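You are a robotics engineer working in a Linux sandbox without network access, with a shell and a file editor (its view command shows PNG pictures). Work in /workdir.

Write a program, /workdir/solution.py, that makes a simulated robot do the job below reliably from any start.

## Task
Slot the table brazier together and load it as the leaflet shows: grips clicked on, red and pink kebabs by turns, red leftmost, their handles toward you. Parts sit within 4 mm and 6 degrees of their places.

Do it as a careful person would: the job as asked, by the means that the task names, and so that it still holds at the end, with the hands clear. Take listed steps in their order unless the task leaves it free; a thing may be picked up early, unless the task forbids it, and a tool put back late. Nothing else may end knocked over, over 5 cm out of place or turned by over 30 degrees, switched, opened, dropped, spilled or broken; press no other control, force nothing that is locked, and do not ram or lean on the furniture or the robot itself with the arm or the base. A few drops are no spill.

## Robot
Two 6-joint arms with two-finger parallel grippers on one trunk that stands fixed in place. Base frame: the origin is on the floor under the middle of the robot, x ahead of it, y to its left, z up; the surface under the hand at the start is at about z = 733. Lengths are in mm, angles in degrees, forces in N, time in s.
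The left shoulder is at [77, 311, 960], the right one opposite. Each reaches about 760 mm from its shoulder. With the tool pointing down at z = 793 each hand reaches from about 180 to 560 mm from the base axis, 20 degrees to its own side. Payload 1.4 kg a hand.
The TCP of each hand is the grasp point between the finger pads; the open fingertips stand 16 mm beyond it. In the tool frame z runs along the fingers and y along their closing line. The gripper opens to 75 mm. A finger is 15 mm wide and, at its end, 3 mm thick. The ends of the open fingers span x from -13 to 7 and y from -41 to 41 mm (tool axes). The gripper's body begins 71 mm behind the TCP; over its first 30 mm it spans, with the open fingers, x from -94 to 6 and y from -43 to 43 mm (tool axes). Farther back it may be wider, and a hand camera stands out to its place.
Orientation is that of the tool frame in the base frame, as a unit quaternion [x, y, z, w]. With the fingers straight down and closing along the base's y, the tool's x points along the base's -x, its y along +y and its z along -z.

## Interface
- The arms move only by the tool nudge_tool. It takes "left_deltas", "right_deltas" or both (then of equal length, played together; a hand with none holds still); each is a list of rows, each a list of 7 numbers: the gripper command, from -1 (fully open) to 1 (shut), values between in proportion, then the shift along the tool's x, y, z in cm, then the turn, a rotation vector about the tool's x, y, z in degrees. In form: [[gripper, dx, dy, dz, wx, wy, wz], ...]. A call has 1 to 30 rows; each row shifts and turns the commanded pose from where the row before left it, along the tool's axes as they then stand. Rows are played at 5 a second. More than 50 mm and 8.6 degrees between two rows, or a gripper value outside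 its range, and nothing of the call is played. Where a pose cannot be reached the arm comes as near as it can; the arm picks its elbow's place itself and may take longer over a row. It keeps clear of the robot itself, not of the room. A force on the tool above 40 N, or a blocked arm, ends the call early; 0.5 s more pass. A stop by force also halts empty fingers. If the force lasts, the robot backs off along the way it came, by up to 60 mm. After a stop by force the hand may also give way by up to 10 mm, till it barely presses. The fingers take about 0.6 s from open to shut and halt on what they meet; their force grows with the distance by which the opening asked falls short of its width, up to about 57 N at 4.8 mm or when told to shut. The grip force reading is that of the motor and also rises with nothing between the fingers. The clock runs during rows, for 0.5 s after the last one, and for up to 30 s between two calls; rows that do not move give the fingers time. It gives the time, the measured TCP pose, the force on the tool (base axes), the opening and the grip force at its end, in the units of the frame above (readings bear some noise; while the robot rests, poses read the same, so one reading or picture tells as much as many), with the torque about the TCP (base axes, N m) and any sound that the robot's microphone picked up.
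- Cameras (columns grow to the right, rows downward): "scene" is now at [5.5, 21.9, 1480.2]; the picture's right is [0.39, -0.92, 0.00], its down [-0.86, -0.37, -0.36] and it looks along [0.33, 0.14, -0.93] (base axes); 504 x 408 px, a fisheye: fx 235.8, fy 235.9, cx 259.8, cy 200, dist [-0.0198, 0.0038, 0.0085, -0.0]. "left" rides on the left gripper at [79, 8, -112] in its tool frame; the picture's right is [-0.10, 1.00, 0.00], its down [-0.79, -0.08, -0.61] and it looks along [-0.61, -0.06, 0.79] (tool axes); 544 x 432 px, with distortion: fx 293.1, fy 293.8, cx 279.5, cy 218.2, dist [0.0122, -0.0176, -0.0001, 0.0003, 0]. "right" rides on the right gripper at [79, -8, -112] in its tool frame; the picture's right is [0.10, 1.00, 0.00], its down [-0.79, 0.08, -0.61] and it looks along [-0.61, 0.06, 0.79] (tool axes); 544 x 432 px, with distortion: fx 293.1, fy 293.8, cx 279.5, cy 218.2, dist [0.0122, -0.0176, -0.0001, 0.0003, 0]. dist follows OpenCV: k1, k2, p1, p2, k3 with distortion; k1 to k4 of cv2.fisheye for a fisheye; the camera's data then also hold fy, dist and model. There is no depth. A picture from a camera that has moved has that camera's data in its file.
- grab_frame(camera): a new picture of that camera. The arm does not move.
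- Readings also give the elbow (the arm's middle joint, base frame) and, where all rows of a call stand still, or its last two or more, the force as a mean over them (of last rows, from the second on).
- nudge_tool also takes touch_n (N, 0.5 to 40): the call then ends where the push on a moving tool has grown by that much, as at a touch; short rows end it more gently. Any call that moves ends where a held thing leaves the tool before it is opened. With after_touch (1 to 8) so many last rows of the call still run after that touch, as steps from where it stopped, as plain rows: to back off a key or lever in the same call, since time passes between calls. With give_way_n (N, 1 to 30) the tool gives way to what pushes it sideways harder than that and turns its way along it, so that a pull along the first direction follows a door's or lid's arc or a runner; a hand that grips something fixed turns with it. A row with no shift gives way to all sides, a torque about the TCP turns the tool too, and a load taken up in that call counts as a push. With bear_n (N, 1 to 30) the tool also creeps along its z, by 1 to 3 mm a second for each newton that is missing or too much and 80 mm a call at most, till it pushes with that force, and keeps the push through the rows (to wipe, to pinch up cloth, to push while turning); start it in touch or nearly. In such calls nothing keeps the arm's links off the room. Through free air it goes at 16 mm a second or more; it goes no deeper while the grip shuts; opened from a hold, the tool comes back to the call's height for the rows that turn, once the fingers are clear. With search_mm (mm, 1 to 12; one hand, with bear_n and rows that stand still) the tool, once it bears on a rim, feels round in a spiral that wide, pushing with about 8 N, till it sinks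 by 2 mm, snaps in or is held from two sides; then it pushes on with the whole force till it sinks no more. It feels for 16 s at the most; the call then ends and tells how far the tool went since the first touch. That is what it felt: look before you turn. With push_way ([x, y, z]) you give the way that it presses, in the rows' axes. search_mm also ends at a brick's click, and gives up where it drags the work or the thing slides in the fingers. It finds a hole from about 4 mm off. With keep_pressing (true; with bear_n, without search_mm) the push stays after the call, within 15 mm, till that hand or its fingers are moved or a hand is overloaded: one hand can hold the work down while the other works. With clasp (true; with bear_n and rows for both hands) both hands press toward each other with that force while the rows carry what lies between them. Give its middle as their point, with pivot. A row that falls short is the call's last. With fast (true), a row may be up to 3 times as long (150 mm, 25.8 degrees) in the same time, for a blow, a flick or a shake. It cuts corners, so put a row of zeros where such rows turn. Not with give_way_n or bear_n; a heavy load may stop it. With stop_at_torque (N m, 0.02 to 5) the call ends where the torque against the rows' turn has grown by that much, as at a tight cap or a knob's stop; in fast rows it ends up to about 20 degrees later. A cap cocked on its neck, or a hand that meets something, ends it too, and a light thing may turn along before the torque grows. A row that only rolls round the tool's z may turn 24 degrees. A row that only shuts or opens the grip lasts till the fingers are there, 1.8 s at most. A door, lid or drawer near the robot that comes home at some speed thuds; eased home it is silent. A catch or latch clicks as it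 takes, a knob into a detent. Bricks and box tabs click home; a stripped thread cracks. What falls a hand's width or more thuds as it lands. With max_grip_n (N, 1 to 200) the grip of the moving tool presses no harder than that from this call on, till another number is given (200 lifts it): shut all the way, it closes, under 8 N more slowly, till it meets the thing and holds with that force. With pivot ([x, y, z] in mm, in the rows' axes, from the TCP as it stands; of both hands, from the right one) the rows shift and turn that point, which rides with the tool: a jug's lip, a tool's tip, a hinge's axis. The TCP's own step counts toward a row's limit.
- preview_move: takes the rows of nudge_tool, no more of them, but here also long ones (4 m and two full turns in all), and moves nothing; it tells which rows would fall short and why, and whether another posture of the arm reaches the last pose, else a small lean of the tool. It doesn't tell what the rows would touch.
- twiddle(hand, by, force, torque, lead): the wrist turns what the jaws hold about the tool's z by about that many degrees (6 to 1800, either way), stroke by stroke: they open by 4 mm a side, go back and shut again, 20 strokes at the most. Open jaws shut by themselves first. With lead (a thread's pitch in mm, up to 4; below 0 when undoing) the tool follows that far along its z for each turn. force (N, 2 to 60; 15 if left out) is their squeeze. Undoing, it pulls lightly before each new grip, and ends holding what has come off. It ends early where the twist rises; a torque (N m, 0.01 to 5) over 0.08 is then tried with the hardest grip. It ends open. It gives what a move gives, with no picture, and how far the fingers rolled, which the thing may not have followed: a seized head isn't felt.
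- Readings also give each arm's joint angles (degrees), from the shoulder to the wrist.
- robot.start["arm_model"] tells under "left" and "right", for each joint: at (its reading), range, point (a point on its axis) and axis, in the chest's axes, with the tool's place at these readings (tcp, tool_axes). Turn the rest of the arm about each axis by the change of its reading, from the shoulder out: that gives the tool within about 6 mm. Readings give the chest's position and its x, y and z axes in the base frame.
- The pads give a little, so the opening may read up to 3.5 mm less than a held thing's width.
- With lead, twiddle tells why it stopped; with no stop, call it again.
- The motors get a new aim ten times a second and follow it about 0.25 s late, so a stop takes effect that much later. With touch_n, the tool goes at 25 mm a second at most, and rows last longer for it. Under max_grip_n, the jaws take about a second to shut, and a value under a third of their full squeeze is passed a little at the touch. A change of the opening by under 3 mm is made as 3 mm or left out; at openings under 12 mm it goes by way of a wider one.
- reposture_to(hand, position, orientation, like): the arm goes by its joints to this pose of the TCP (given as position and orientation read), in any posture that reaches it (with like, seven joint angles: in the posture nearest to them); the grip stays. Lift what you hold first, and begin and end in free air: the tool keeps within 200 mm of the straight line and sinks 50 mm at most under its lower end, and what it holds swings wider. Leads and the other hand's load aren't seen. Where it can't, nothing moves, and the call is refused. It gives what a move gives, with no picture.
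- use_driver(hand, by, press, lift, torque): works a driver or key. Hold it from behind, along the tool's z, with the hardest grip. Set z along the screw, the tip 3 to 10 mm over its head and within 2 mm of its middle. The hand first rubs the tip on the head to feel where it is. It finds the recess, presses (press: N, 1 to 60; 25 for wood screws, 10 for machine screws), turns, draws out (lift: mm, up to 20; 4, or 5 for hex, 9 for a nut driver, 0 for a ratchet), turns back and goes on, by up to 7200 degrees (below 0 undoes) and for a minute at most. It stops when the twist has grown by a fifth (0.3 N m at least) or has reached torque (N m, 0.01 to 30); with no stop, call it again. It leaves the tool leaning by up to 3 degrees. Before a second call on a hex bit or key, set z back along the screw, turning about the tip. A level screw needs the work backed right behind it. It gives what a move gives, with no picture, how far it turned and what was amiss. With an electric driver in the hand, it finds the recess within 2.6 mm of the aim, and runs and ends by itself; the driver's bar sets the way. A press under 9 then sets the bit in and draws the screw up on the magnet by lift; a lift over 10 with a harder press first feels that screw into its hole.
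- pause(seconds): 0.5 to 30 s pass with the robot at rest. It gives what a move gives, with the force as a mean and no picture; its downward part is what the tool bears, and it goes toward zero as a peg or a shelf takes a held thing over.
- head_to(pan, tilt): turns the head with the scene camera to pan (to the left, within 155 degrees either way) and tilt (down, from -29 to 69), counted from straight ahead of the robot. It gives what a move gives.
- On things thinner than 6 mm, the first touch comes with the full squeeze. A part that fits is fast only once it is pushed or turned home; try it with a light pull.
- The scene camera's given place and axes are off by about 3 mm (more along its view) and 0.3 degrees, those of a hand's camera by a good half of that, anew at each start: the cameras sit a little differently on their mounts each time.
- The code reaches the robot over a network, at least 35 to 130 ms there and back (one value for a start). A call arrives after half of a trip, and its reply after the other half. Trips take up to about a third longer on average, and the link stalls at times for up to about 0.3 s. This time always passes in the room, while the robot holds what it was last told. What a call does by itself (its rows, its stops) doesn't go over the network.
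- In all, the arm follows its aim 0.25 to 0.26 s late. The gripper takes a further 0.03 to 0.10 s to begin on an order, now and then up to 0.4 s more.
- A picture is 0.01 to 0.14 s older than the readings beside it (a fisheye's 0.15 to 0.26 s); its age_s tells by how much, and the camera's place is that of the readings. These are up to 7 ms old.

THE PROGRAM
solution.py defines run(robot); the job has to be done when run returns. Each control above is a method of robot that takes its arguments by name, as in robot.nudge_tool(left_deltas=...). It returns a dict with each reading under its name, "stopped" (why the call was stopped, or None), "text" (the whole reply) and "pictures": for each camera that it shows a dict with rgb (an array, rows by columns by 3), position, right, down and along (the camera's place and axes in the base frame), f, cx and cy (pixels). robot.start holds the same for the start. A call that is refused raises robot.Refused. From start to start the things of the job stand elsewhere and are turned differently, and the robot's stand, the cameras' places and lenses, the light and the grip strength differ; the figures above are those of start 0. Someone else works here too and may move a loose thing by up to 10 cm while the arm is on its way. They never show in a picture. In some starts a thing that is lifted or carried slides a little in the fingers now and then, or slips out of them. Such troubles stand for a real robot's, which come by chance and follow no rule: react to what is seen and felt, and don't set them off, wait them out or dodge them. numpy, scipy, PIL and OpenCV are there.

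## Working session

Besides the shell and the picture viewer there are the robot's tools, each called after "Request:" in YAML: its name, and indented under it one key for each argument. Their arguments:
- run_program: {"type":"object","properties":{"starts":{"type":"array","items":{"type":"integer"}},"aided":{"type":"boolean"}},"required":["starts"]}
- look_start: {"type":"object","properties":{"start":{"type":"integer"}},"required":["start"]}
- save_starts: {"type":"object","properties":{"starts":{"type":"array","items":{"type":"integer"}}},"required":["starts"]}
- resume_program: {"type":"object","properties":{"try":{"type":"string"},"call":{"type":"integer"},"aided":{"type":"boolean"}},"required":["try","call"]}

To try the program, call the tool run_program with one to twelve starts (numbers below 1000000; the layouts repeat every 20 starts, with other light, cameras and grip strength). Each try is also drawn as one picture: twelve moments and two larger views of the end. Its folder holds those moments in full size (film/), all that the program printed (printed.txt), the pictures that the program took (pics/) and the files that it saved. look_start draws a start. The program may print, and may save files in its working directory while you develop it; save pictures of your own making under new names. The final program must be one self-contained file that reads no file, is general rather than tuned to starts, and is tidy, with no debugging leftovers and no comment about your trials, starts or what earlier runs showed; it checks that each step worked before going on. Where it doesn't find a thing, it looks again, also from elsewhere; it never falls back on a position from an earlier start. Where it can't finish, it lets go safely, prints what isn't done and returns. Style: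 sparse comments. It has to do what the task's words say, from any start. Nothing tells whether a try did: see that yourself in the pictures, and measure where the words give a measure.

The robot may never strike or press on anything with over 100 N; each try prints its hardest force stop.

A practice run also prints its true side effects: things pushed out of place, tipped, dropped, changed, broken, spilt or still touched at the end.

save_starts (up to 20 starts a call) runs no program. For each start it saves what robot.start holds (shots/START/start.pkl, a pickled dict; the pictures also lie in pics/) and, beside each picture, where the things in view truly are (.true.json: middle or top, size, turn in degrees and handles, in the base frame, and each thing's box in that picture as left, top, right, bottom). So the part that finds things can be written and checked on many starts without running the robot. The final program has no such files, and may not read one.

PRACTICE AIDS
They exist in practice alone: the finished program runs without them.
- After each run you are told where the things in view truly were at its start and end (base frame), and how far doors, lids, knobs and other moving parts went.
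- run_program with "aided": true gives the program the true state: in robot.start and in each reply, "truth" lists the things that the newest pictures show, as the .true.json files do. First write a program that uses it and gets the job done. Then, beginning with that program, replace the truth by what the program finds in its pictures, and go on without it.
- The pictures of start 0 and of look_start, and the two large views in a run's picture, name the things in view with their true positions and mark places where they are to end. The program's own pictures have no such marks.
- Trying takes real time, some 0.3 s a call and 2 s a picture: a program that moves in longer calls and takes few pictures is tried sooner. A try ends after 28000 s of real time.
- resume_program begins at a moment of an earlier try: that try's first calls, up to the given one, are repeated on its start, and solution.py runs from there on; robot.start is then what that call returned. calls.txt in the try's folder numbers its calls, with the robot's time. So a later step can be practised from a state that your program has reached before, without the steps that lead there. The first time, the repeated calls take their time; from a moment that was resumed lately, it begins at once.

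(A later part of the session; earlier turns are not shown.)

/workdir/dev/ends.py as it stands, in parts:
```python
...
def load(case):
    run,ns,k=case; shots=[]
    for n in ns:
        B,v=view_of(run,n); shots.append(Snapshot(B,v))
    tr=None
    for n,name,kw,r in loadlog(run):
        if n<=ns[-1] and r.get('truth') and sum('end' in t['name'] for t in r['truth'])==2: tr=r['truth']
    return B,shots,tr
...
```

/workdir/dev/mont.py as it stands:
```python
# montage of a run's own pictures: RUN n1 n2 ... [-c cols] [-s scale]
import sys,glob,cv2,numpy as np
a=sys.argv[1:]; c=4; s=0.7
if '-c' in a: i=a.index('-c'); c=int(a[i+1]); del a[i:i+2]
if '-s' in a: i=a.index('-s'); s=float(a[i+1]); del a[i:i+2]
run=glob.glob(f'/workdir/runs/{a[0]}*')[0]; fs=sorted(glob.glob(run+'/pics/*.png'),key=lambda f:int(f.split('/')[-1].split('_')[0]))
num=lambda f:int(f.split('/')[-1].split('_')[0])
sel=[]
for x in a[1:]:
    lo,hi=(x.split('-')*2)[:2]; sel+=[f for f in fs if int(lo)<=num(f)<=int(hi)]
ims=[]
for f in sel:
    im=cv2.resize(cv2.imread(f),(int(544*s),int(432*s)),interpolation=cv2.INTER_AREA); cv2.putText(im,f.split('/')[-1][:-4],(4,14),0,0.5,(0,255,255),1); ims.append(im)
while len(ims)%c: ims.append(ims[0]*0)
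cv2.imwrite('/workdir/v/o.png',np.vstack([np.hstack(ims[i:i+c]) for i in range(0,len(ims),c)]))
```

View /workdir/v/o.png

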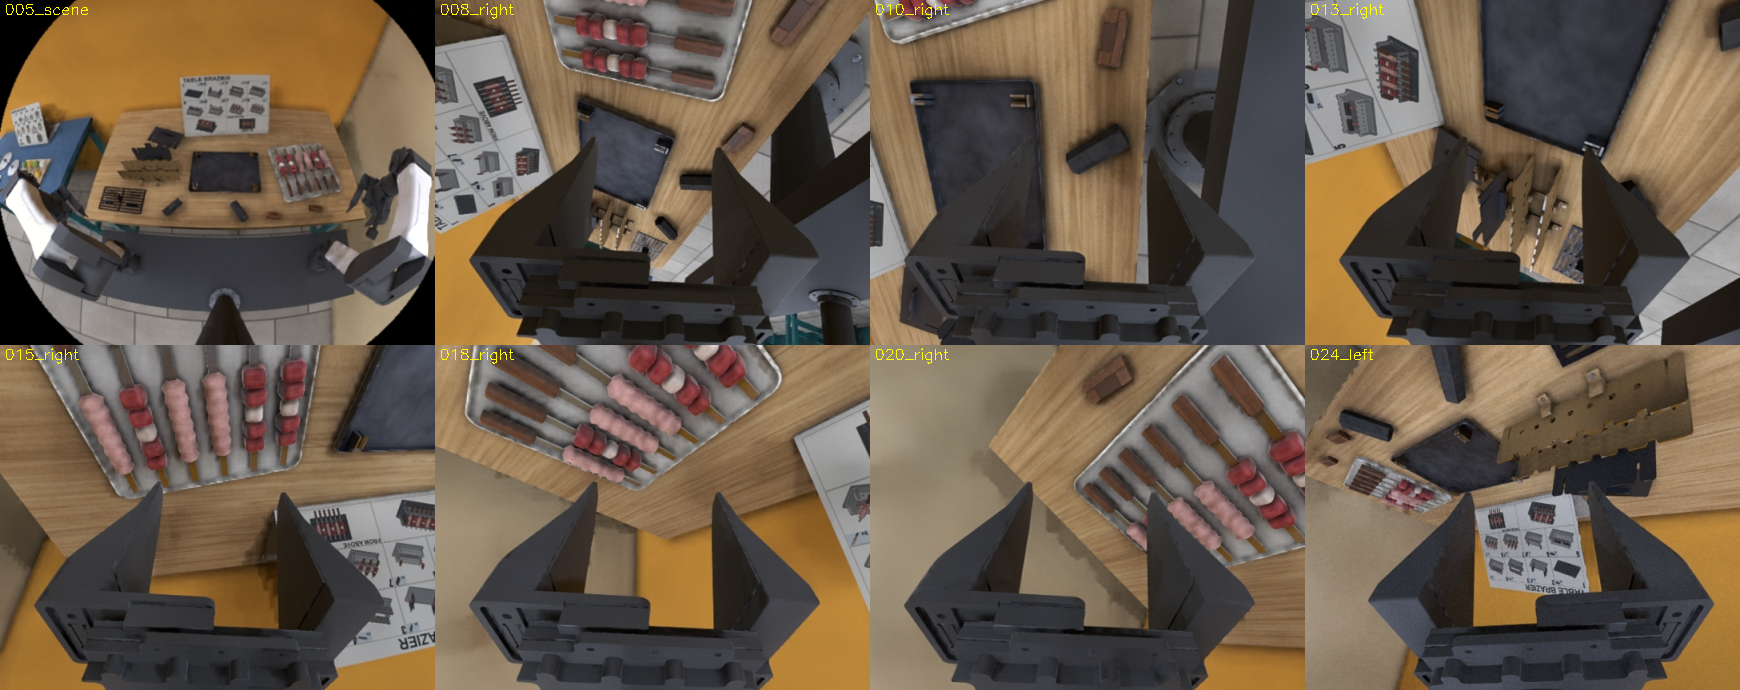

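```bash
cd /workdir/dev; python3 - <<'EOF'
import pickle,numpy as np
np.set_printoptions(precision=1,suppress=True,linewidth=170)
rows=pickle.load(open('/workdir/v/t59.pk','rb'))
for r in sorted([r for r in rows if r[6][2]<-31],key=lambda r:(int(r[1].split('start')[1])%20,r[3],r[1],r[6][2])):
    j=r[6]; a=np.radians(j[0]); e=r[5]
    print(int(r[1].split('start')[1])%20,r[1],r[2],r[3],r[4][:6],j,'rad %.0f tan %.0f z %.0f'%(-(e[0]*np.cos(a)+e[1]*np.sin(a)),-(-e[0]*np.sin(a)+e[1]*np.cos(a)),-e[2]))
for lo,hi in((-60,-45),(-45,-35),(-35,-25),(-25,0),(0,60)):
    print(lo,hi,len([r for r in rows if lo<r[6][2]<=hi]),np.percentile([r[0] for r in rows if lo<r[6][2]<=hi],[50,75,90,100]))
EOF
```

```text
0 /042_start40 156 l side_p [  -8.   53.  -45.   74.  -21. -105.] rad -1 tan 2 z 0
1 /044_start21 274 l grate [-44.  55. -44.  60.  20. -41.] rad -0 tan -0 z 1
1 /044_start21 130 l end_pl [-27.  47. -36.  75. -19.  60.] rad -0 tan 1 z 2
1 /044_start21 201 l side_p [-42.  46. -34.  64. -22.  43.] rad 1 tan -2 z 2
1 /044_start21 244 r side_p [ 17.  52. -47.  74.  31. -70.] rad -1 tan 1 z 2
1 /044_start21 302 r brique [ 36.  52. -41.  67.  15. -52.] rad 1 tan 2 z 2
1 /044_start21 531 r pink_k [ 38.  48. -35.  64. -12.  37.] rad -1 tan 1 z 3
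1 /044_start21 329 r brique [ 28.  46. -32.  77.  -2. -62.] rad -0 tan 1 z 2
2 /035_start22 157 l grate [-32.  57. -54.  81.   0. -34.] rad -1 tan -1 z 3
2 /035_start22 135 l side_p [ -19.   54.  -49.   81.  -12. -111.] rad -0 tan -2 z 2
2 052_start102 175 l grate [-32.  56. -50.  77.   0. -34.] rad -0 tan -1 z 2
2 052_start102 146 l side_p [ -19.   54.  -48.   81.  -12. -111.] rad 1 tan -5 z 3
2 /035_start22 202 r brique [ 34.  48. -35.  72.  10. -56.] rad -1 tan -1 z 3
2 /036_start22 333 r red_ke [ 57.  53. -44.  72. -12.  56.] rad -1 tan 2 z 2
2 052_start102 345 r red_ke [ 57.  54. -45.  73. -12.  56.] rad -1 tan 1 z 2
2 052_start102 408 r pink_k [ 49.  49. -35.  55. -22.  45.] rad -1 tan 1 z 1
2 052_start102 429 r pink_k [ 39.  47. -34.  65.  -9.  37.] rad -1 tan 1 z 2
3 /042_start23 162 l side_p [ -15.   50.  -42.   76.   -7. -114.] rad 1 tan -1 z 2
3 /042_start23 188 l grate [-30.  47. -36.  66.  11. -37.] rad 1 tan 0 z 2
3 /042_start23 237 l brique [-31.  49. -34.  53. -21.  47.] rad 0 tan 1 z 3
3 /042_start23 486 r pink_k [ 41.  54. -45.  61. -11.  29.] rad 1 tan 0 z 3
3 /042_start23 462 r pink_k [ 51.  52. -37.  43. -22.  34.] rad 1 tan 2 z 2
5 /046_start45 156 l side_p [-25.  56. -51.  65. -27.  47.] rad 9 tan 15 z -1
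5 /046_start45 289 l brique [-31.  48. -34.  73.  -6.  47.] rad 1 tan 6 z 2
5 052_start105 190 l side_p [ -19.   58.  -50.   75.  -23. -114.] rad 11 tan 12 z 1
5 052_start105 341 l brique [-29.  51. -40.  78.  -7.  58.] rad 3 tan 9 z 3
5 052_start105 313 l grate [-37.  46. -33.  61.  16. -36.] rad -2 tan -1 z 3
5 /046_start45 312 r brique [ 31.  52. -41.  74.  12. -71.] rad 0 tan 2 z 2
5 052_start105 567 r pink_k [ 46.  53. -43.  60. -15.  41.] rad -0 tan 0 z 2
5 052_start105 589 r pink_k [ 38.  51. -40.  72.  -4.  34.] rad -0 tan -2 z 3
5 052_start105 363 r brique [ 32.  50. -37.  70.  10. -60.] rad -2 tan 1 z 3
5 052_start105 503 r red_ke [ 56.  48. -36.  65. -10.  52.] rad -1 tan 1 z 2
6 /046_start66 239 l side_p [ -13.   61.  -56.   79.  -25. -104.] rad 1 tan -5 z 3
6 /046_start66 267 l grate [-27.  47. -33.  63.   9. -26.] rad 1 tan 0 z 1
6 /047_start86 109 r end_pl [ 33.  47. -35.  65.  -8.  30.] rad -1 tan -1 z 4
7 /028_start27 183 l side_p [-20.  45. -36.  75.  -7.  55.] rad -1 tan -1 z 1
7 /031_start27 390 l grip2 [-37.  42. -32.  64.  17. -49.] rad -1 tan -2 z 2
7 052_start107 188 l side_p [-18.  51. -48.  76. -15.  59.] rad 1 tan -3 z -5
7 052_start107 521 r pink_k [ 48.  56. -46.  57. -16.  35.] rad -1 tan 1 z 2
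7 052_start107 497 r pink_k [ 58.  57. -41.  39. -30.  37.] rad -1 tan 1 z 1
7 052_start107 475 r red_ke [ 46.  50. -37.  73.  -3.  36.] rad -1 tan 1 z -2
7 052_start107 452 r red_ke [ 57.  48. -34.  59. -16.  45.] rad 0 tan 1 z -3
8 /046_start68 170 l side_p [ -19.   58.  -51.   70.  -27. -113.] rad 0 tan -4 z -2
8 /046_start68 146 l side_p [-40.  45. -37.  73.  -8.  48.] rad 1 tan -2 z 3
9 /040_start29 315 l side_p [ -18.   60.  -53.   72.  -24. -103.] rad -1 tan -1 z 1
9 /040_start29 374 l grate [-33.  51. -42.  64.  11. -25.] rad -0 tan -0 z 2
9 /040_start29 402 l brique [-27.  47. -35.  70.  -8.  70.] rad -0 tan 2 z 3
9 /040_start29 214 l side_p [-39.  43. -32.  71.  -5.  58.] rad 0 tan -0 z 1
9 052_start109 258 l side_p [ -16.   54.  -45.   73.  -15. -103.] rad -0 tan -3 z 4
9 052_start109 287 l grate [-33.  51. -42.  65.  11. -28.] rad 0 tan -0 z 2
9 052_start109 317 l brique [-28.  46. -32.  68.  -8.  66.] rad -0 tan 1 z 3
9 /040_start29 554 r red_ke [ 58.  54. -42.  61. -26.  53.] rad 1 tan 1 z 1
9 /040_start29 425 r brique [ 29.  52. -40.  63.  27. -58.] rad 0 tan 1 z 2
9 /040_start29 642 r pink_k [ 40.  51. -40.  60. -14.  36.] rad -0 tan -0 z 3
9 /040_start29 621 r pink_k [ 49.  53. -39.  48. -28.  41.] rad -1 tan 2 z 1
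9 /040_start29 663 r pink_k [ 35.  48. -34.  69. -15.  31.] rad -1 tan 1 z 1
9 /040_start29 579 r red_ke [ 48.  47. -33.  66. -11.  46.] rad 0 tan 1 z 2
9 052_start109 502 r red_ke [ 57.  55. -48.  69. -18.  51.] rad 0 tan 1 z -5
9 052_start109 575 r pink_k [ 49.  55. -45.  58. -20.  42.] rad 0 tan 1 z 3
9 052_start109 345 r brique [ 29.  54. -43.  66.  27. -61.] rad -0 tan 0 z 2
9 052_start109 597 r pink_k [ 40.  51. -39.  60. -13.  33.] rad -0 tan -0 z 3
10 /044_start30 146 l side_p [ -11.   50.  -42.   81.  -11. -104.] rad 0 tan -1 z 1
10 /044_start30 216 l brique [-31.  48. -34.  65. -19.  54.] rad 1 tan 1 z 2
10 /046_start50 142 l side_p [ -11.   50.  -41.   80.  -11. -104.] rad 0 tan -1 z 2
10 /046_start50 253 l brique [-31.  48. -33.  64. -19.  54.] rad -1 tan -1 z 2
10 /046_start50 456 r pink_k [ 56.  61. -54.  55. -29.  48.] rad -1 tan 1 z -1
10 /046_start50 474 r pink_k [ 47.  56. -50.  66. -15.  43.] rad -3 tan 3 z 8
10 /046_start50 414 r red_ke [ 55.  51. -40.  66. -13.  53.] rad 0 tan -0 z -6
11 /043_start31 178 l side_p [-13.  49. -42.  69. -28.  58.] rad 1 tan -3 z 2
11 /043_start31 256 l brique [-29.  52. -41.  63. -18.  42.] rad -0 tan 1 z 2
11 /043_start31 456 r pink_k [ 53.  58. -47.  50. -25.  35.] rad 0 tan 1 z 2
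11 /043_start31 479 r pink_k [ 44.  55. -44.  55. -16.  29.] rad -1 tan 1 z 2
11 /043_start31 407 r red_ke [ 52.  49. -33.  59. -16.  38.] rad 0 tan -0 z 1
13 /046_start73 177 l side_p [ -15.   57.  -48.   72.  -29. -110.] rad 0 tan -4 z 1
13 /046_start73 249 l brique [-32.  50. -38.  64. -20.  52.] rad -1 tan 1 z 3
13 /046_start73 526 r pink_k [ 54.  61. -56.  60. -27.  51.] rad 1 tan 2 z 1
13 /046_start73 548 r pink_k [ 45.  51. -39.  60. -14.  46.] rad -0 tan 1 z 1
13 /046_start73 476 r red_ke [ 41.  51. -38.  77.   3.  45.] rad 0 tan -1 z 2
13 /046_start73 426 r red_ke [ 54.  49. -36.  62. -17.  55.] rad 1 tan 1 z 3
14 /043_start34 141 l side_p [ -11.   55.  -50.   80.  -10. -107.] rad -2 tan -1 z 2
14 /043_start34 93 l end_pl [-30.  48. -35.  45. -34.  46.] rad -0 tan -1 z 3
14 /043_start34 68 l end_pl [-10.  47. -33.  74.  -2. -16.] rad -1 tan -1 z 4
14 /043_start34 202 l brique [-23.  47. -33.  72.  -3.  61.] rad -1 tan -0 z 1
14 /043_start34 172 l grate [-26.  45. -32.  60.   6. -31.] rad -1 tan -0 z 1
14 /046_start54 152 l side_p [ -11.   54.  -49.   79.  -11. -107.] rad -1 tan 1 z -3
14 /046_start54 71 l end_pl [-10.  48. -35.  75.  -2. -16.] rad 1 tan 1 z 3
14 /046_start54 97 l end_pl [-30.  47. -33.  44. -33.  46.] rad -0 tan -1 z -2
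14 /046_start54 233 l brique [-23.  48. -33.  73.  -2.  61.] rad 1 tan 1 z 2
14 /043_start34 418 r pink_k [ 55.  57. -46.  47. -27.  38.] rad 1 tan -1 z -0
14 /043_start34 440 r pink_k [ 45.  51. -37.  47. -18.  31.] rad -1 tan -1 z 1
14 /043_start34 395 r red_ke [ 43.  47. -33.  66.  -4.  33.] rad -1 tan -1 z 1
15 /044_start35 193 l side_p [ -14.   58.  -50.   71.  -24. -111.] rad 1 tan -3 z 2
15 /044_start35 167 l side_p [-35.  46. -38.  75.  -6.  49.] rad -1 tan 1 z -0
15 /044_start35 248 l brique [-23.  49. -35.  71.  -7.  61.] rad -2 tan 1 z 2
15 /044_start35 460 r pink_k [ 49.  55. -43.  47. -24.  37.] rad 0 tan 3 z 1
15 /044_start35 396 r red_ke [ 58.  52. -39.  56. -22.  49.] rad 0 tan -0 z -2
15 /044_start35 419 r red_ke [ 48.  49. -37.  65.  -9.  41.] rad 1 tan 1 z 1
15 /044_start35 482 r pink_k [ 41.  51. -37.  52. -14.  32.] rad -4 tan 3 z 3
16 /035_start36 226 l grate [-31.  53. -46.  66.  11. -41.] rad -4 tan -5 z 3
16 /035_start36 202 l side_p [-18.  50. -39.  50. -38.  51.] rad -5 tan -4 z 2
16 /035_start36 177 l side_p [-37.  44. -34.  69.  -6.  41.] rad 1 tan -1 z -8
16 /035_start36 254 l brique [-25.  46. -33.  67.  -7.  53.] rad -0 tan -1 z 2
16 /044_start76 279 l brique [-33.  53. -41.  52. -21.  41.] rad -3 tan -2 z 1
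16 /044_start76 228 l grate [-30.  46. -34.  60.  10. -41.] rad 1 tan 0 z 2
16 /044_start76 255 l brique [-27.  48. -34.  72.   0.  51.] rad 1 tan -0 z 2
16 /044_start76 197 l side_p [-17.  45. -32.  50. -36.  52.] rad -5 tan 4 z -20
16 /035_start36 99 r end_pl [ 55.  58. -45.  32. -31.  34.] rad 3 tan 2 z 3
16 /035_start36 344 r grip2 [ 26.  50. -45.  62.  -4.  18.] rad -0 tan -1 z 1
16 /035_start36 443 r pink_k [ 49.  54. -45.  55. -17.  36.] rad -7 tan 7 z 6
16 /035_start36 465 r pink_k [ 39.  52. -42.  57.  -9.  28.] rad -1 tan -0 z 3
16 /035_start36 376 r red_ke [ 57.  49. -35.  56. -15.  46.] rad -0 tan -0 z 3
16 /035_start36 153 r end_pl [ 26.  46. -33.  53.  -3.  17.] rad -0 tan 0 z 2
16 /044_start76 458 r pink_k [ 50.  54. -43.  52. -17.  37.] rad -1 tan 0 z 2
16 /044_start76 480 r pink_k [ 41.  51. -39.  54. -10.  29.] rad -1 tan -1 z 2
16 /044_start76 385 r red_ke [ 59.  50. -36.  56. -16.  47.] rad -0 tan 0 z -6
16 /044_start76 145 r end_pl [ 28.  46. -33.  53.  -3.  18.] rad 0 tan 2 z 2
17 /044_start57 168 l side_p [ -11.   60.  -54.   80.  -25. -108.] rad 6 tan -3 z -3
17 /044_start57 259 l brique [-28.  52. -39.  63. -24.  53.] rad -0 tan -0 z 1
17 /044_start57 196 l grate [-26.  48. -37.  68.  10. -30.] rad 0 tan -1 z 1
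17 /044_start57 486 r pink_k [ 44.  56. -46.  57. -19.  36.] rad -1 tan -1 z 2
17 /044_start57 464 r pink_k [ 55.  54. -36.  39. -34.  40.] rad -1 tan -1 z 0
17 /044_start57 423 r red_ke [ 53.  49. -35.  61. -18.  46.] rad -1 tan -1 z 1
17 /044_start57 443 r red_ke [ 43.  49. -35.  72.  -5.  39.] rad -1 tan -1 z 2
18 /043_start78 228 l side_p [-24.  54. -47.  61. -30.  42.] rad 1 tan -1 z 2
18 /043_start78 253 l grate [-37.  49. -37.  64.  17. -52.] rad 1 tan 1 z 2
18 /043_start78 301 r brique [ 27.  53. -42.  77.  21. -75.] rad -0 tan 0 z 2
18 /043_start78 466 r pink_k [ 44.  50. -36.  57. -11.  29.] rad 1 tan 1 z 2
18 /043_start78 490 r pink_k [ 35.  48. -35.  65.  -5.  21.] rad 1 tan -1 z 2
18 /043_start78 401 r red_ke [ 51.  47. -32.  70.  -4.  38.] rad 0 tan 1 z 2
19 /020_start19 147 l side_p [ -14.   60.  -54.   72.  -23. -112.] rad 0 tan -2 z 2
19 /020_start19 124 l side_p [-35.  46. -38.  74.  -5.  49.] rad 1 tan -0 z 2
19 /020_start19 170 l grate [-31.  46. -32.  56.  15. -34.] rad 1 tan -1 z 4
19 /021_start19 194 l brique [-24.  49. -37.  72.  -8.  61.] rad 0 tan -0 z 3
19 /046_start79 206 l side_p [ -16.   56.  -46.   69.  -25. -108.] rad -0 tan -3 z 2
19 /046_start79 258 l brique [-29.  52. -40.  77.   1.  60.] rad -0 tan -0 z 2
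19 /046_start79 234 l grate [-31.  50. -39.  65.   9. -31.] rad 1 tan -1 z 2
19 /022_start19 216 r brique [ 27.  55. -44.  59.  37. -65.] rad 0 tan 1 z 1
19 /022_start19 241 r grip2 [ 29.  48. -41.  60.  -7.  20.] rad 2 tan -1 z 2
19 /023_start19 241 r grip2 [ 29.  49. -42.  61.  -7.  20.] rad 1 tan -0 z 2
19 /023_start19 262 r grip1 [ 37.  59. -39.  15.  53. -33.] rad 0 tan -1 z 2
19 /023_start19 304 r red_ke [ 39.  46. -32.  69.  -0.  30.] rad -1 tan -0 z 0
19 /046_start79 561 r pink_k [ 51.  56. -47.  57. -23.  43.] rad -0 tan 2 z 1
19 /046_start79 470 r red_ke [ 60.  54. -43.  57. -26.  53.] rad 2 tan 1 z 0
19 /046_start79 298 r brique [ 32.  52. -42.  66.  18. -59.] rad -0 tan -0 z 3
19 /046_start79 585 r pink_k [ 42.  49. -36.  56. -14.  35.] rad -0 tan 1 z 1
-60 -45 37 [ 2.2  3.9  6.2 18.1]
-45 -35 76 [1.2 1.7 2.2 9. ]
-35 -25 78 [1.2 1.5 2.1 6.8]
-25 0 88 [1.  1.6 2.5 4.4]
0 60 35 [1.5 2.5 3.5 9.1]
```

```bash
cd /workdir/dev; cat ../runs/051_start107/printed.txt | head -20; sed -n 150,215p ../runs/051_start107/calls.txt | cut -c1-150; ls ../runs/051_start107/pics | grep png | sed -n 40,75p | tr '\n' ' '
```

```text
setback: lost sight of briquette1
red_kebab3 does not sit right
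setback: the move was stopped
red_kebab1 has slipped out of the fingers
setback: red_kebab2 did not come along
red_kebab2 has slipped out of the fingers
setback: the hand met something
setback: the move was stopped
setback: the move was stopped
setback: the move was stopped
setback: the move was stopped
setback: the move was stopped
not done: red_kebab1, red_kebab2, pink_kebab1, pink_kebab2, pink_kebab3
150 239.9 s nudge_tool
151 240.0 s grab_frame
152 243.9 s nudge_tool
153 244.0 s grab_frame
154 249.0 s nudge_tool
155 250.8 s nudge_tool
156 251.7 s nudge_tool
157 251.8 s grab_frame
158 251.9 s grab_frame
159 253.1 s nudge_tool
160 254.1 s nudge_tool
161 255.0 s nudge_tool
162 256.0 s nudge_tool
163 257.7 s nudge_tool
164 258.9 s nudge_tool
165 260.1 s nudge_tool
166 261.4 s nudge_tool
167 263.6 s nudge_tool
168 263.6 s grab_frame
169 268.8 s nudge_tool
170 269.5 s nudge_tool
171 273.1 s nudge_tool
172 273.2 s grab_frame
173 275.5 s nudge_tool
174 276.4 s nudge_tool
175 277.6 s nudge_tool
176 278.6 s nudge_tool
177 281.1 s nudge_tool
178 281.2 s grab_frame
179 286.3 s nudge_tool
180 286.3 s grab_frame
181 291.2 s nudge_tool
182 292.9 s nudge_tool
183 293.0 s grab_frame
184 293.3 s grab_frame
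185 294.5 s nudge_tool
186 295.4 s nudge_tool
187 297.2 s nudge_tool
188 298.4 s nudge_tool
189 299.5 s nudge_tool
190 300.5 s nudge_tool
191 302.9 s nudge_tool
192 302.9 s grab_frame
193 307.8 s nudge_tool
194 308.6 s nudge_tool
195 312.6 s nudge_tool
196 312.7 s grab_frame
197 314.7 s nudge_tool
198 315.6 s nudge_tool
199 316.8 s nudge_tool
200 317.8 s nudge_tool
201 319.9 s nudge_tool
202 320.0 s grab_frame
203 327.4 s nudge_tool
204 327.4 s grab_frame
205 331.9 s nudge_tool
206 333.1 s nudge_tool
207 333.1 s grab_frame
208 333.4 s grab_frame
209 334.6 s nudge_tool
210 335.6 s nudge_tool
211 336.6 s nudge_tool
212 338.3 s nudge_tool
213 340.3 s nudge_tool
214 341.5 s nudge_tool
215 342.6 s nudge_tool
212_left.png 215_left.png 216_right.png 225_right.png 229_left.png 236_left.png 238_left.png 241_left.png 242_right.png 253_right.png 254_left.png 259_left.png 264_left.png 266_left.png 272_left.png 273_right.png 282_right.png 287_left.png 293_left.png 295_left.png 299_left.png 300_right.png 314_right.png 315_left.png 320_left.png 326_left.png 328_right.png 330_right.png 334_left.png 337_left.png 338_right.png 350_right.png 351_left.png 356_left.png 363_left.png 367_left.png 
```

```bash
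cd /workdir/dev; ls ../runs/051_start107/pics | grep png | sed -n 28,45p | tr '\n' ' '; python3 mont.py 051_start107 186-226 -c 3 -s 1.1 | tail -1
```

```text
125_left.png 146_left.png 150_left.png 170_left.png 174_left.png 180_left.png 182_left.png 186_left.png 187_right.png 198_right.png 203_left.png 209_left.png 212_left.png 215_left.png 216_right.png 225_right.png 229_left.png 236_left.png 
```

View /workdir/v/o.png

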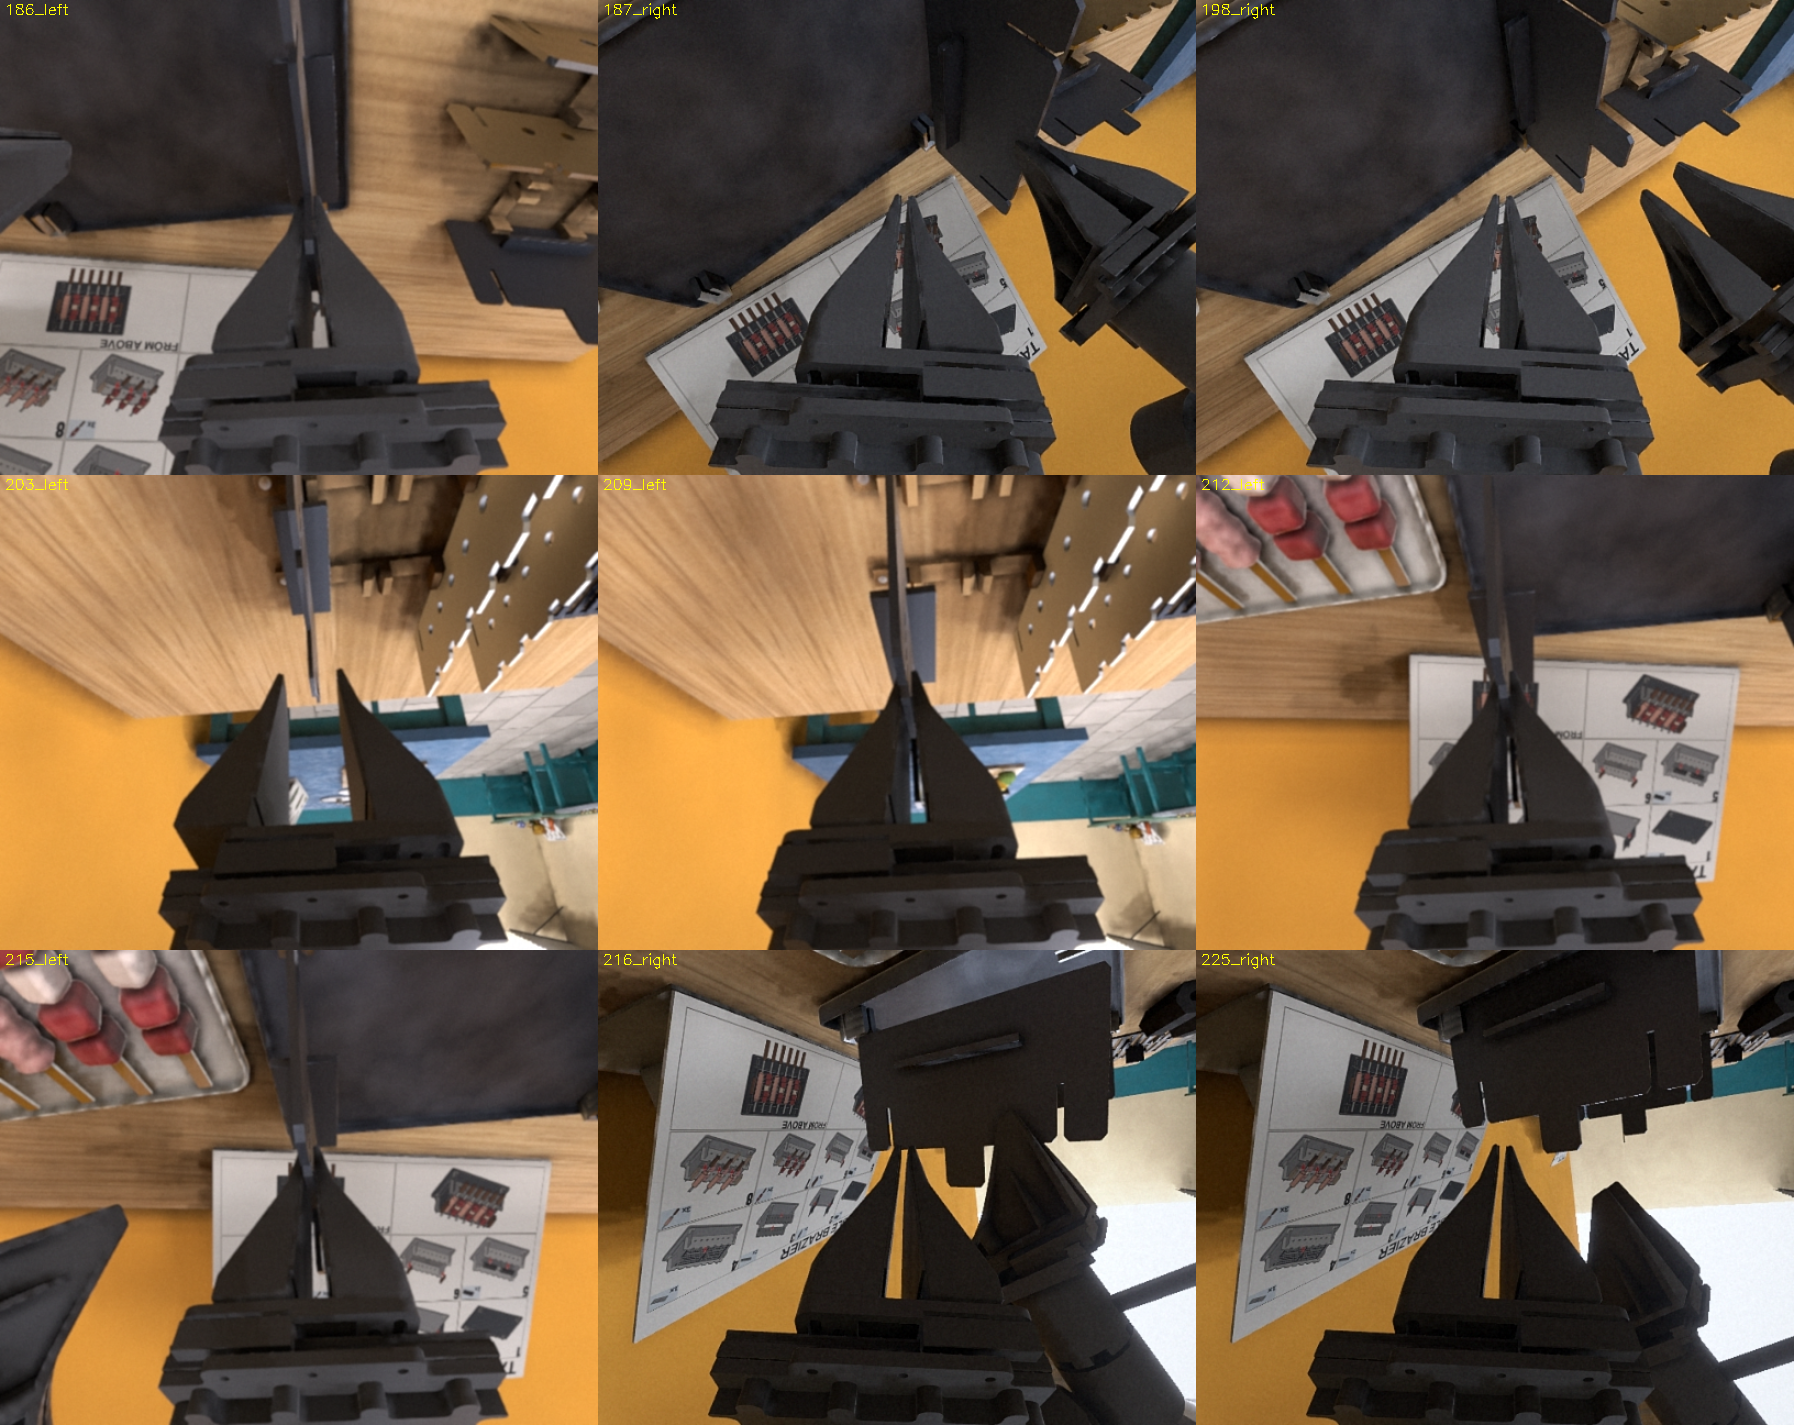

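```bash
cd /workdir/dev; python3 mont.py 051_start107 229-287 -c 4 -s 0.9 | tail -1
```

```text
(no output)
```

View /workdir/v/o.png

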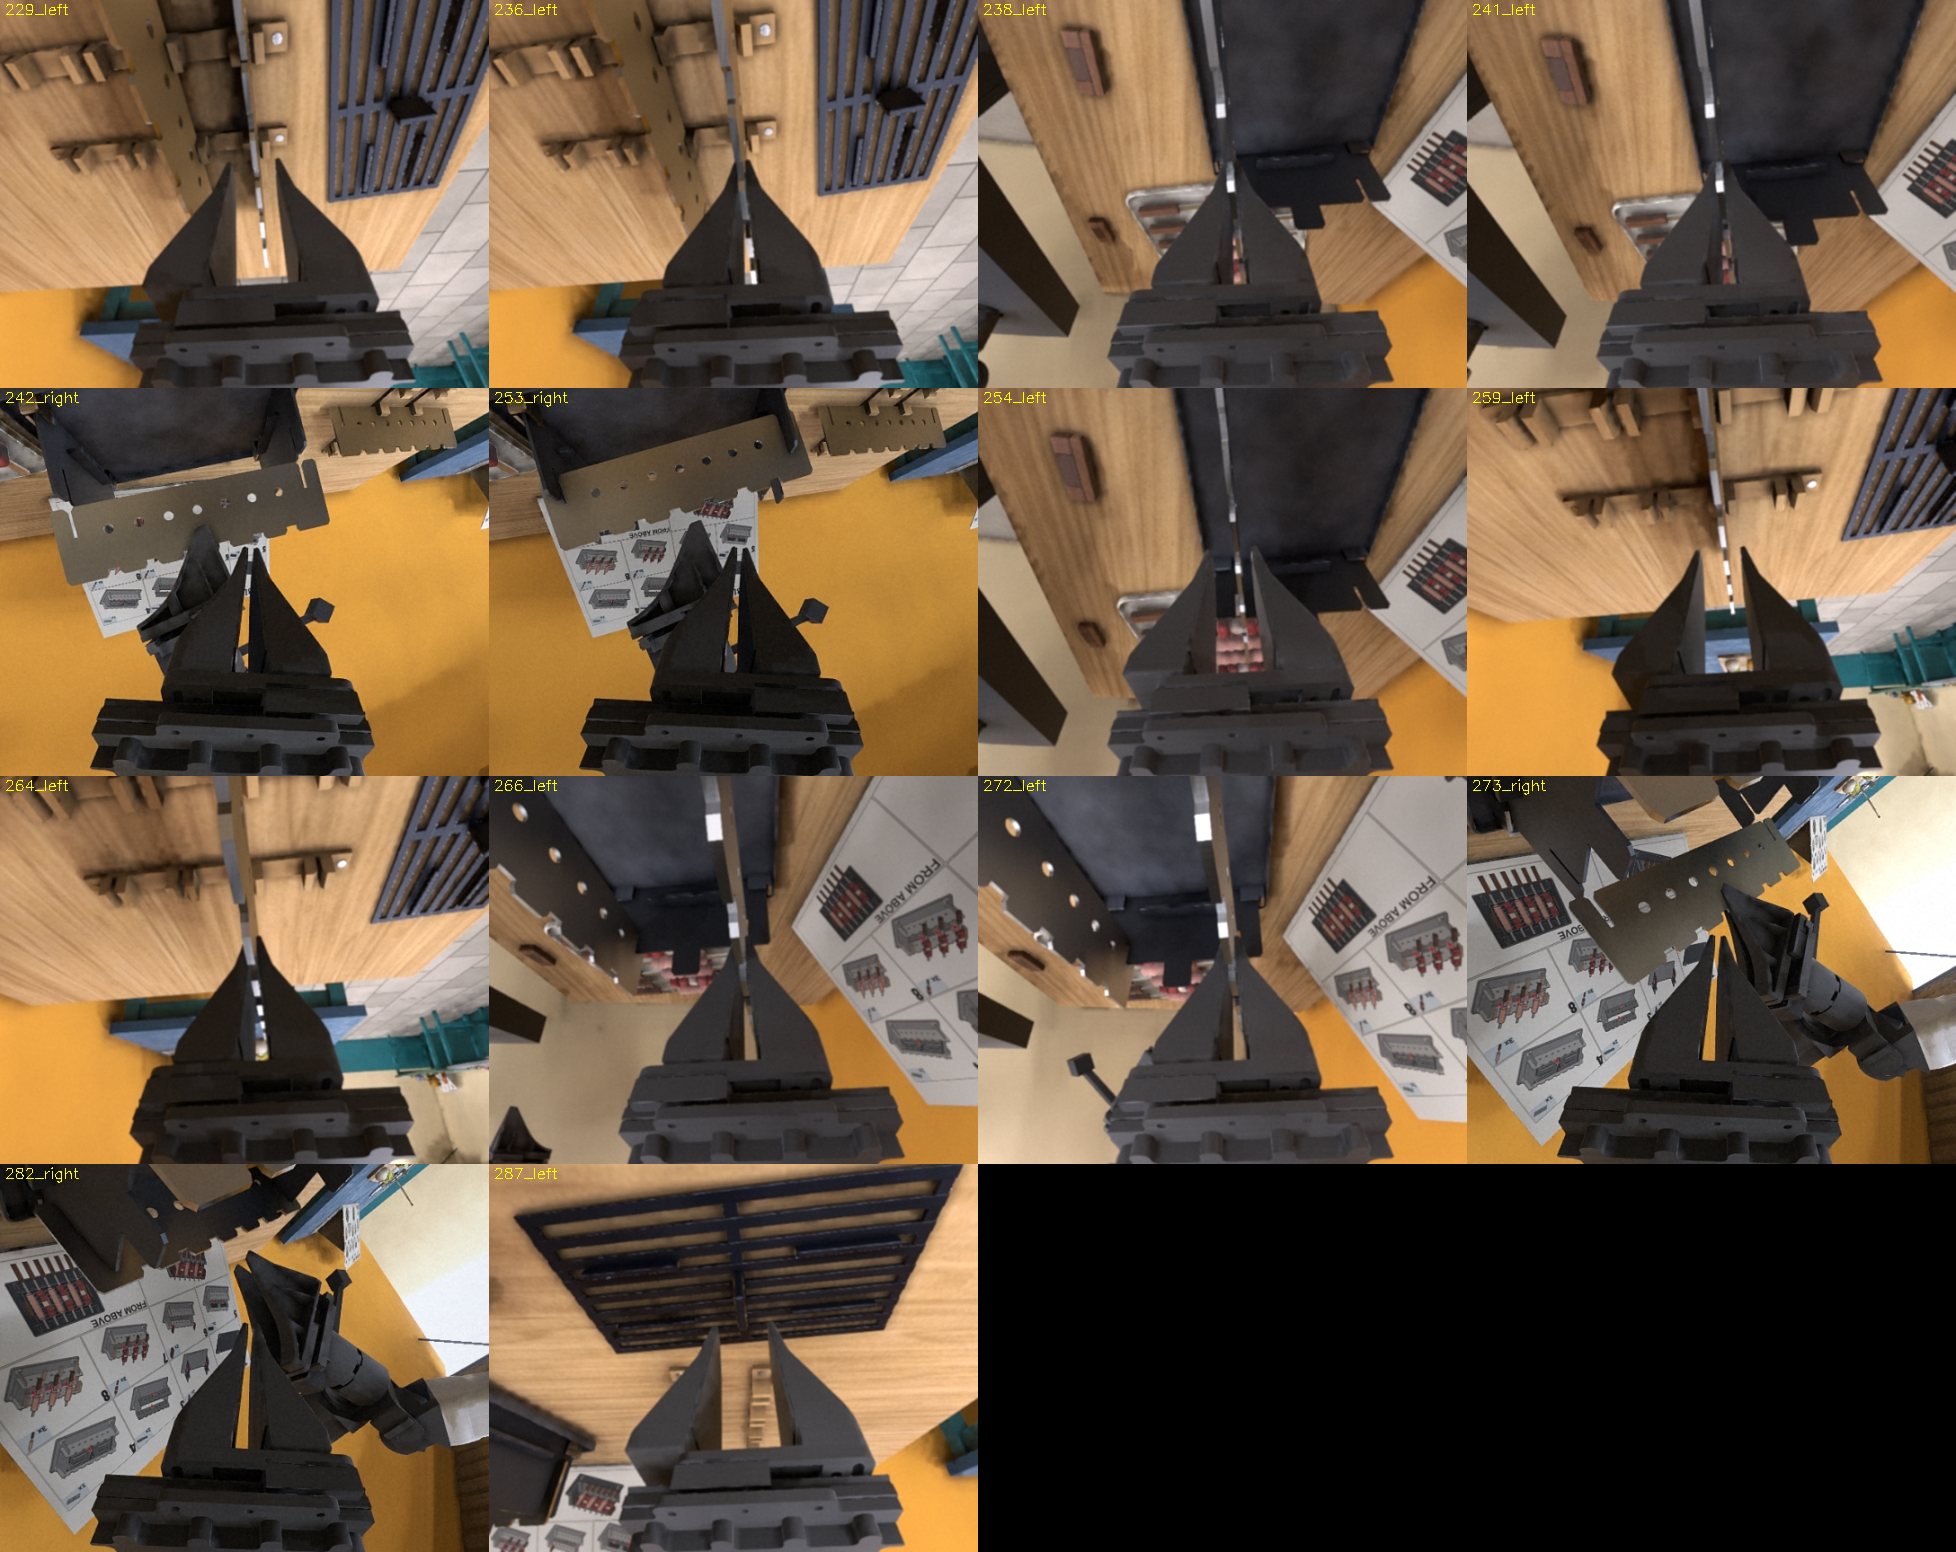

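```bash
cd /workdir/dev; cat ../runs/051_start107/pics/241_left.json; echo; python3 lg.py 052_start107 140 200 -p | cut -c1-200; cat draw.py | head -40
```

```text
{"position": [400.2, 194.8, 1002.7], "right": [0.9878, 0.1475, 0.0506], "down": [0.0626, -0.6722, 0.7377], "along": [0.1428, -0.7255, -0.6733], "f": 293.1, "cx": 279.5, "cy": 218.2, "fy": 293.8, "dist": [0.0122, -0.0176, -0.0001, 0.0003, 0], "model": "radial", "age_s": 0.049}
  [140] L T:10/94/0.4 r1:11/80/0.3 r3:10/88/1.0 E1*:41/80/0.4 B*:9/90/1.9
  [141] R T:13/100/0.9 r1:20/94/0.3 p1:14/90/0.8 E1*:37/92/1.8 B*:8/98/0.6
  mouth [-0.2 1.1 29.1 0.3 0.1 -0.1] [0.5 0.3 0.3 0.1 0.2 0.1]
  dip (0, 0) [-0.7 -0.9 11. -0.1 0.2 -0.1] [0.3 0.9 1. ]
  down [-0.2 -0.5 -1.3 -0.1 0. -0.2] [0.1 0.3 1.7]
  [151] R T:13/100/0.3 r1:20/93/0.2 p1:14/91/0.2 E1*:37/80/2.1
  placed [0.6 -0.2 -0.8 0.1 -0. -0.1]
CK 151 E1 clock 250 t=253
  choose ('left', 'side_plate1') flat [0.9 0. 60.9 179.4 0. -14.1] 0.6
  [155] L G:136/86/0.7 S2:51/81/1.0 S1*:50/80/1.3
  at grasp [0.1 -0.9 1.6]
  closed 2.9 [-0.3 -0.3 1.6 0.2 -0. -0.3]
  [161] L G:135/85/2.8 S2:58/81/0.7 S1*:37/85/0.7
  in hand 2.9 [-0.7 0. 1.3 -0.3 -0. 0.1]
CK 161 E1 clock 266 t=269
  put side_plate1 left ('side_plate', 0) [0.4 inf]
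  [163] L E1:26/95/0.4 g2:15/62/0.9 T:9/90/0.6 S1*:38/81/0.4 B*:11/98/1.1
  blind [-0.7 -0.3 74. 0.1 0.2 0.1]
  [166] L E1:25/83/0.9 g2:15/76/0.2 T:8/91/0.4 S1*:38/85/0.7 B*:10/99/0.5
  [167] R G:51/92/0.6 Q2:12/94/0.3 E1:20/82/2.0 S1*:61/88/1.8 B*:17/98/1.2
  mouth [-2.5 -0.4 73.1 -0.1 0.1 0.1] [0.3 0.3 0.3 0.2 0.1 0.1]
  dip (0, 0) [0.7 -0.8 55.1 0.1 -0.1 0.1] [0.7 0.7 0.1]
  down [1.5 0.3 -1. 0.4 -0.1 0.2] [-0.2 1.5 2. ]
  [176] R G:49/91/0.4 E2:21/91/0.7 B:13/88/0.5 S1*:57/85/0.9
  placed [0.5 0.4 -0.3 0.4 0. 0. ]
CK 176 S1 clock 292 t=314
  choose ('left', 'side_plate2') flat [1.9 0. 60.7 177.8 0. -28.2] 1.3
  [180] L G:78/85/1.5 S2*:49/83/0.7
  at grasp [-1.1 -1. 1.3]
  closed 2.9 [-0.6 -0.1 1.2 0.1 -0.1 -0. ]
  [186] L G:82/85/0.6 S2*:44/83/1.9
  in hand 2.9 [0.6 0.3 0. -0.8 -0.4 0.3]
CK 186 S1 clock 311 t=331
  put side_plate2 left ('side_plate', 1) [1.1 inf]
  [188] L E1:24/79/0.6 S1:43/71/1.6 r1:11/81/0.3 S2*:39/89/1.8 B*:7/65/0.2
  blind [-0.7 0.7 73.8 0. -0.1 -0.2]
  [193] L S1:49/68/1.6 E1:19/73/0.6 g1:11/96/1.0 S2*:39/89/1.0 B*:7/67/0.4
  [194] R E2:18/97/1.5 E1:19/61/0.6 S2*:68/86/3.2 B*:0/0/0.0
  mouth [-1. 0.3 66.2 -0.2 -1.3 0. ] [0.3 0.3 0.4 0.2 0.1 0.1]
  dip (0, 0) [0.6 0.3 55.9 -0.1 -0. 0.1] [-0.5 0.6 0.8]
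  down [-0.2 0.5 -1. -0.7 0. 0.1] [-1.2 -0.4 2.1]
import sys; sys.path.insert(0,'/workdir/src')
from d_vision import *
def overlay(belief,view,names=None,scale=2,gamma=.7,text='',crop=None):
    names=names or list(belief.things)+([view.camera] if view.camera in HANDS else [])
    im=cv2.resize(view.rgb[:,:,::-1],None,fx=scale,fy=scale,interpolation=cv2.INTER_CUBIC)
    im=(255*(np.clip(im,0,255)/255.)**gamma).astype('u1')
    E=visible_edges(belief,view,names)
    if E is not None:
        for p,c in zip(E.uv,E.contrast):
            cv2.circle(im,tuple(np.round(((p+.5)*scale-.5)*16).astype(int)),int(12+3*scale),(0,255,0) if norm(c) else (255,255,0),-1,cv2.LINE_AA,4)
    if view.camera in HANDS: im=np.ascontiguousarray(im[::-1,::-1])
    if crop is not None: im=np.ascontiguousarray(im[int(crop[1]*scale):int(crop[3]*scale),int(crop[0]*scale):int(crop[2]*scale)])
    for i,t in enumerate(text.split('\n')): cv2.putText(im,t,(5,16+16*i),0,.5,(0,0,0),3); cv2.putText(im,t,(5,16+16*i),0,.5,(0,255,255),1)
    return im
def sheet(ims,cols,out):
    H=max(i.shape[0] for i in ims);W=max(i.shape[1] for i in ims)
    ims=[np.pad(i,((0,H-i.shape[0]),(0,W-i.shape[1]),(0,0))) for i in ims]
    while len(ims)%cols: ims.append(np.zeros_like(ims[0]))
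    cv2.imwrite(out,np.vstack([np.hstack(ims[i:i+cols]) for i in range(0,len(ims),cols)]))
def tool_of(d,h):
    T=shift(*d[h+'_position']); T[:3,:3]=Rotation.from_quat(d[h+'_orientation']).as_matrix(); return T
def feed(B,d):
    for h in HANDS: B.read(h,tool_of(d,h),d[h+'_grip_width'])
def mounts(B,d):
    for c,p in d['pictures'].items():
        C=frame(p['right'],p['down'],p['along'],p['position']); U,_,V=np.linalg.svd(C[:3,:3]); C[:3,:3]=U@V
        if c in HANDS:
            C=inv(tool_of(d,c))@C; C[:3,3]=CAMERA_PLACE[c]
        B.mounts[c]=C
KIND={'brazier base':'base','brazier end plate':'end_plate','notched side plate':'side_plate','coal grate':'grate','charcoal briquette':'briquette','wooden carrying grip':'grip','lamb cube kebab':'red_kebab','minced kebab':'pink_kebab'}
def true_pose(t):
    k=KIND[t['name']]; T=shift(*t['centre'])@turn('z',t['yaw'])@turn('x',t['tilt'])
    if 'kebab' in k: T=T@turn('z',90)
    return k,T@shift(*-SHAPES[k].middle)
```

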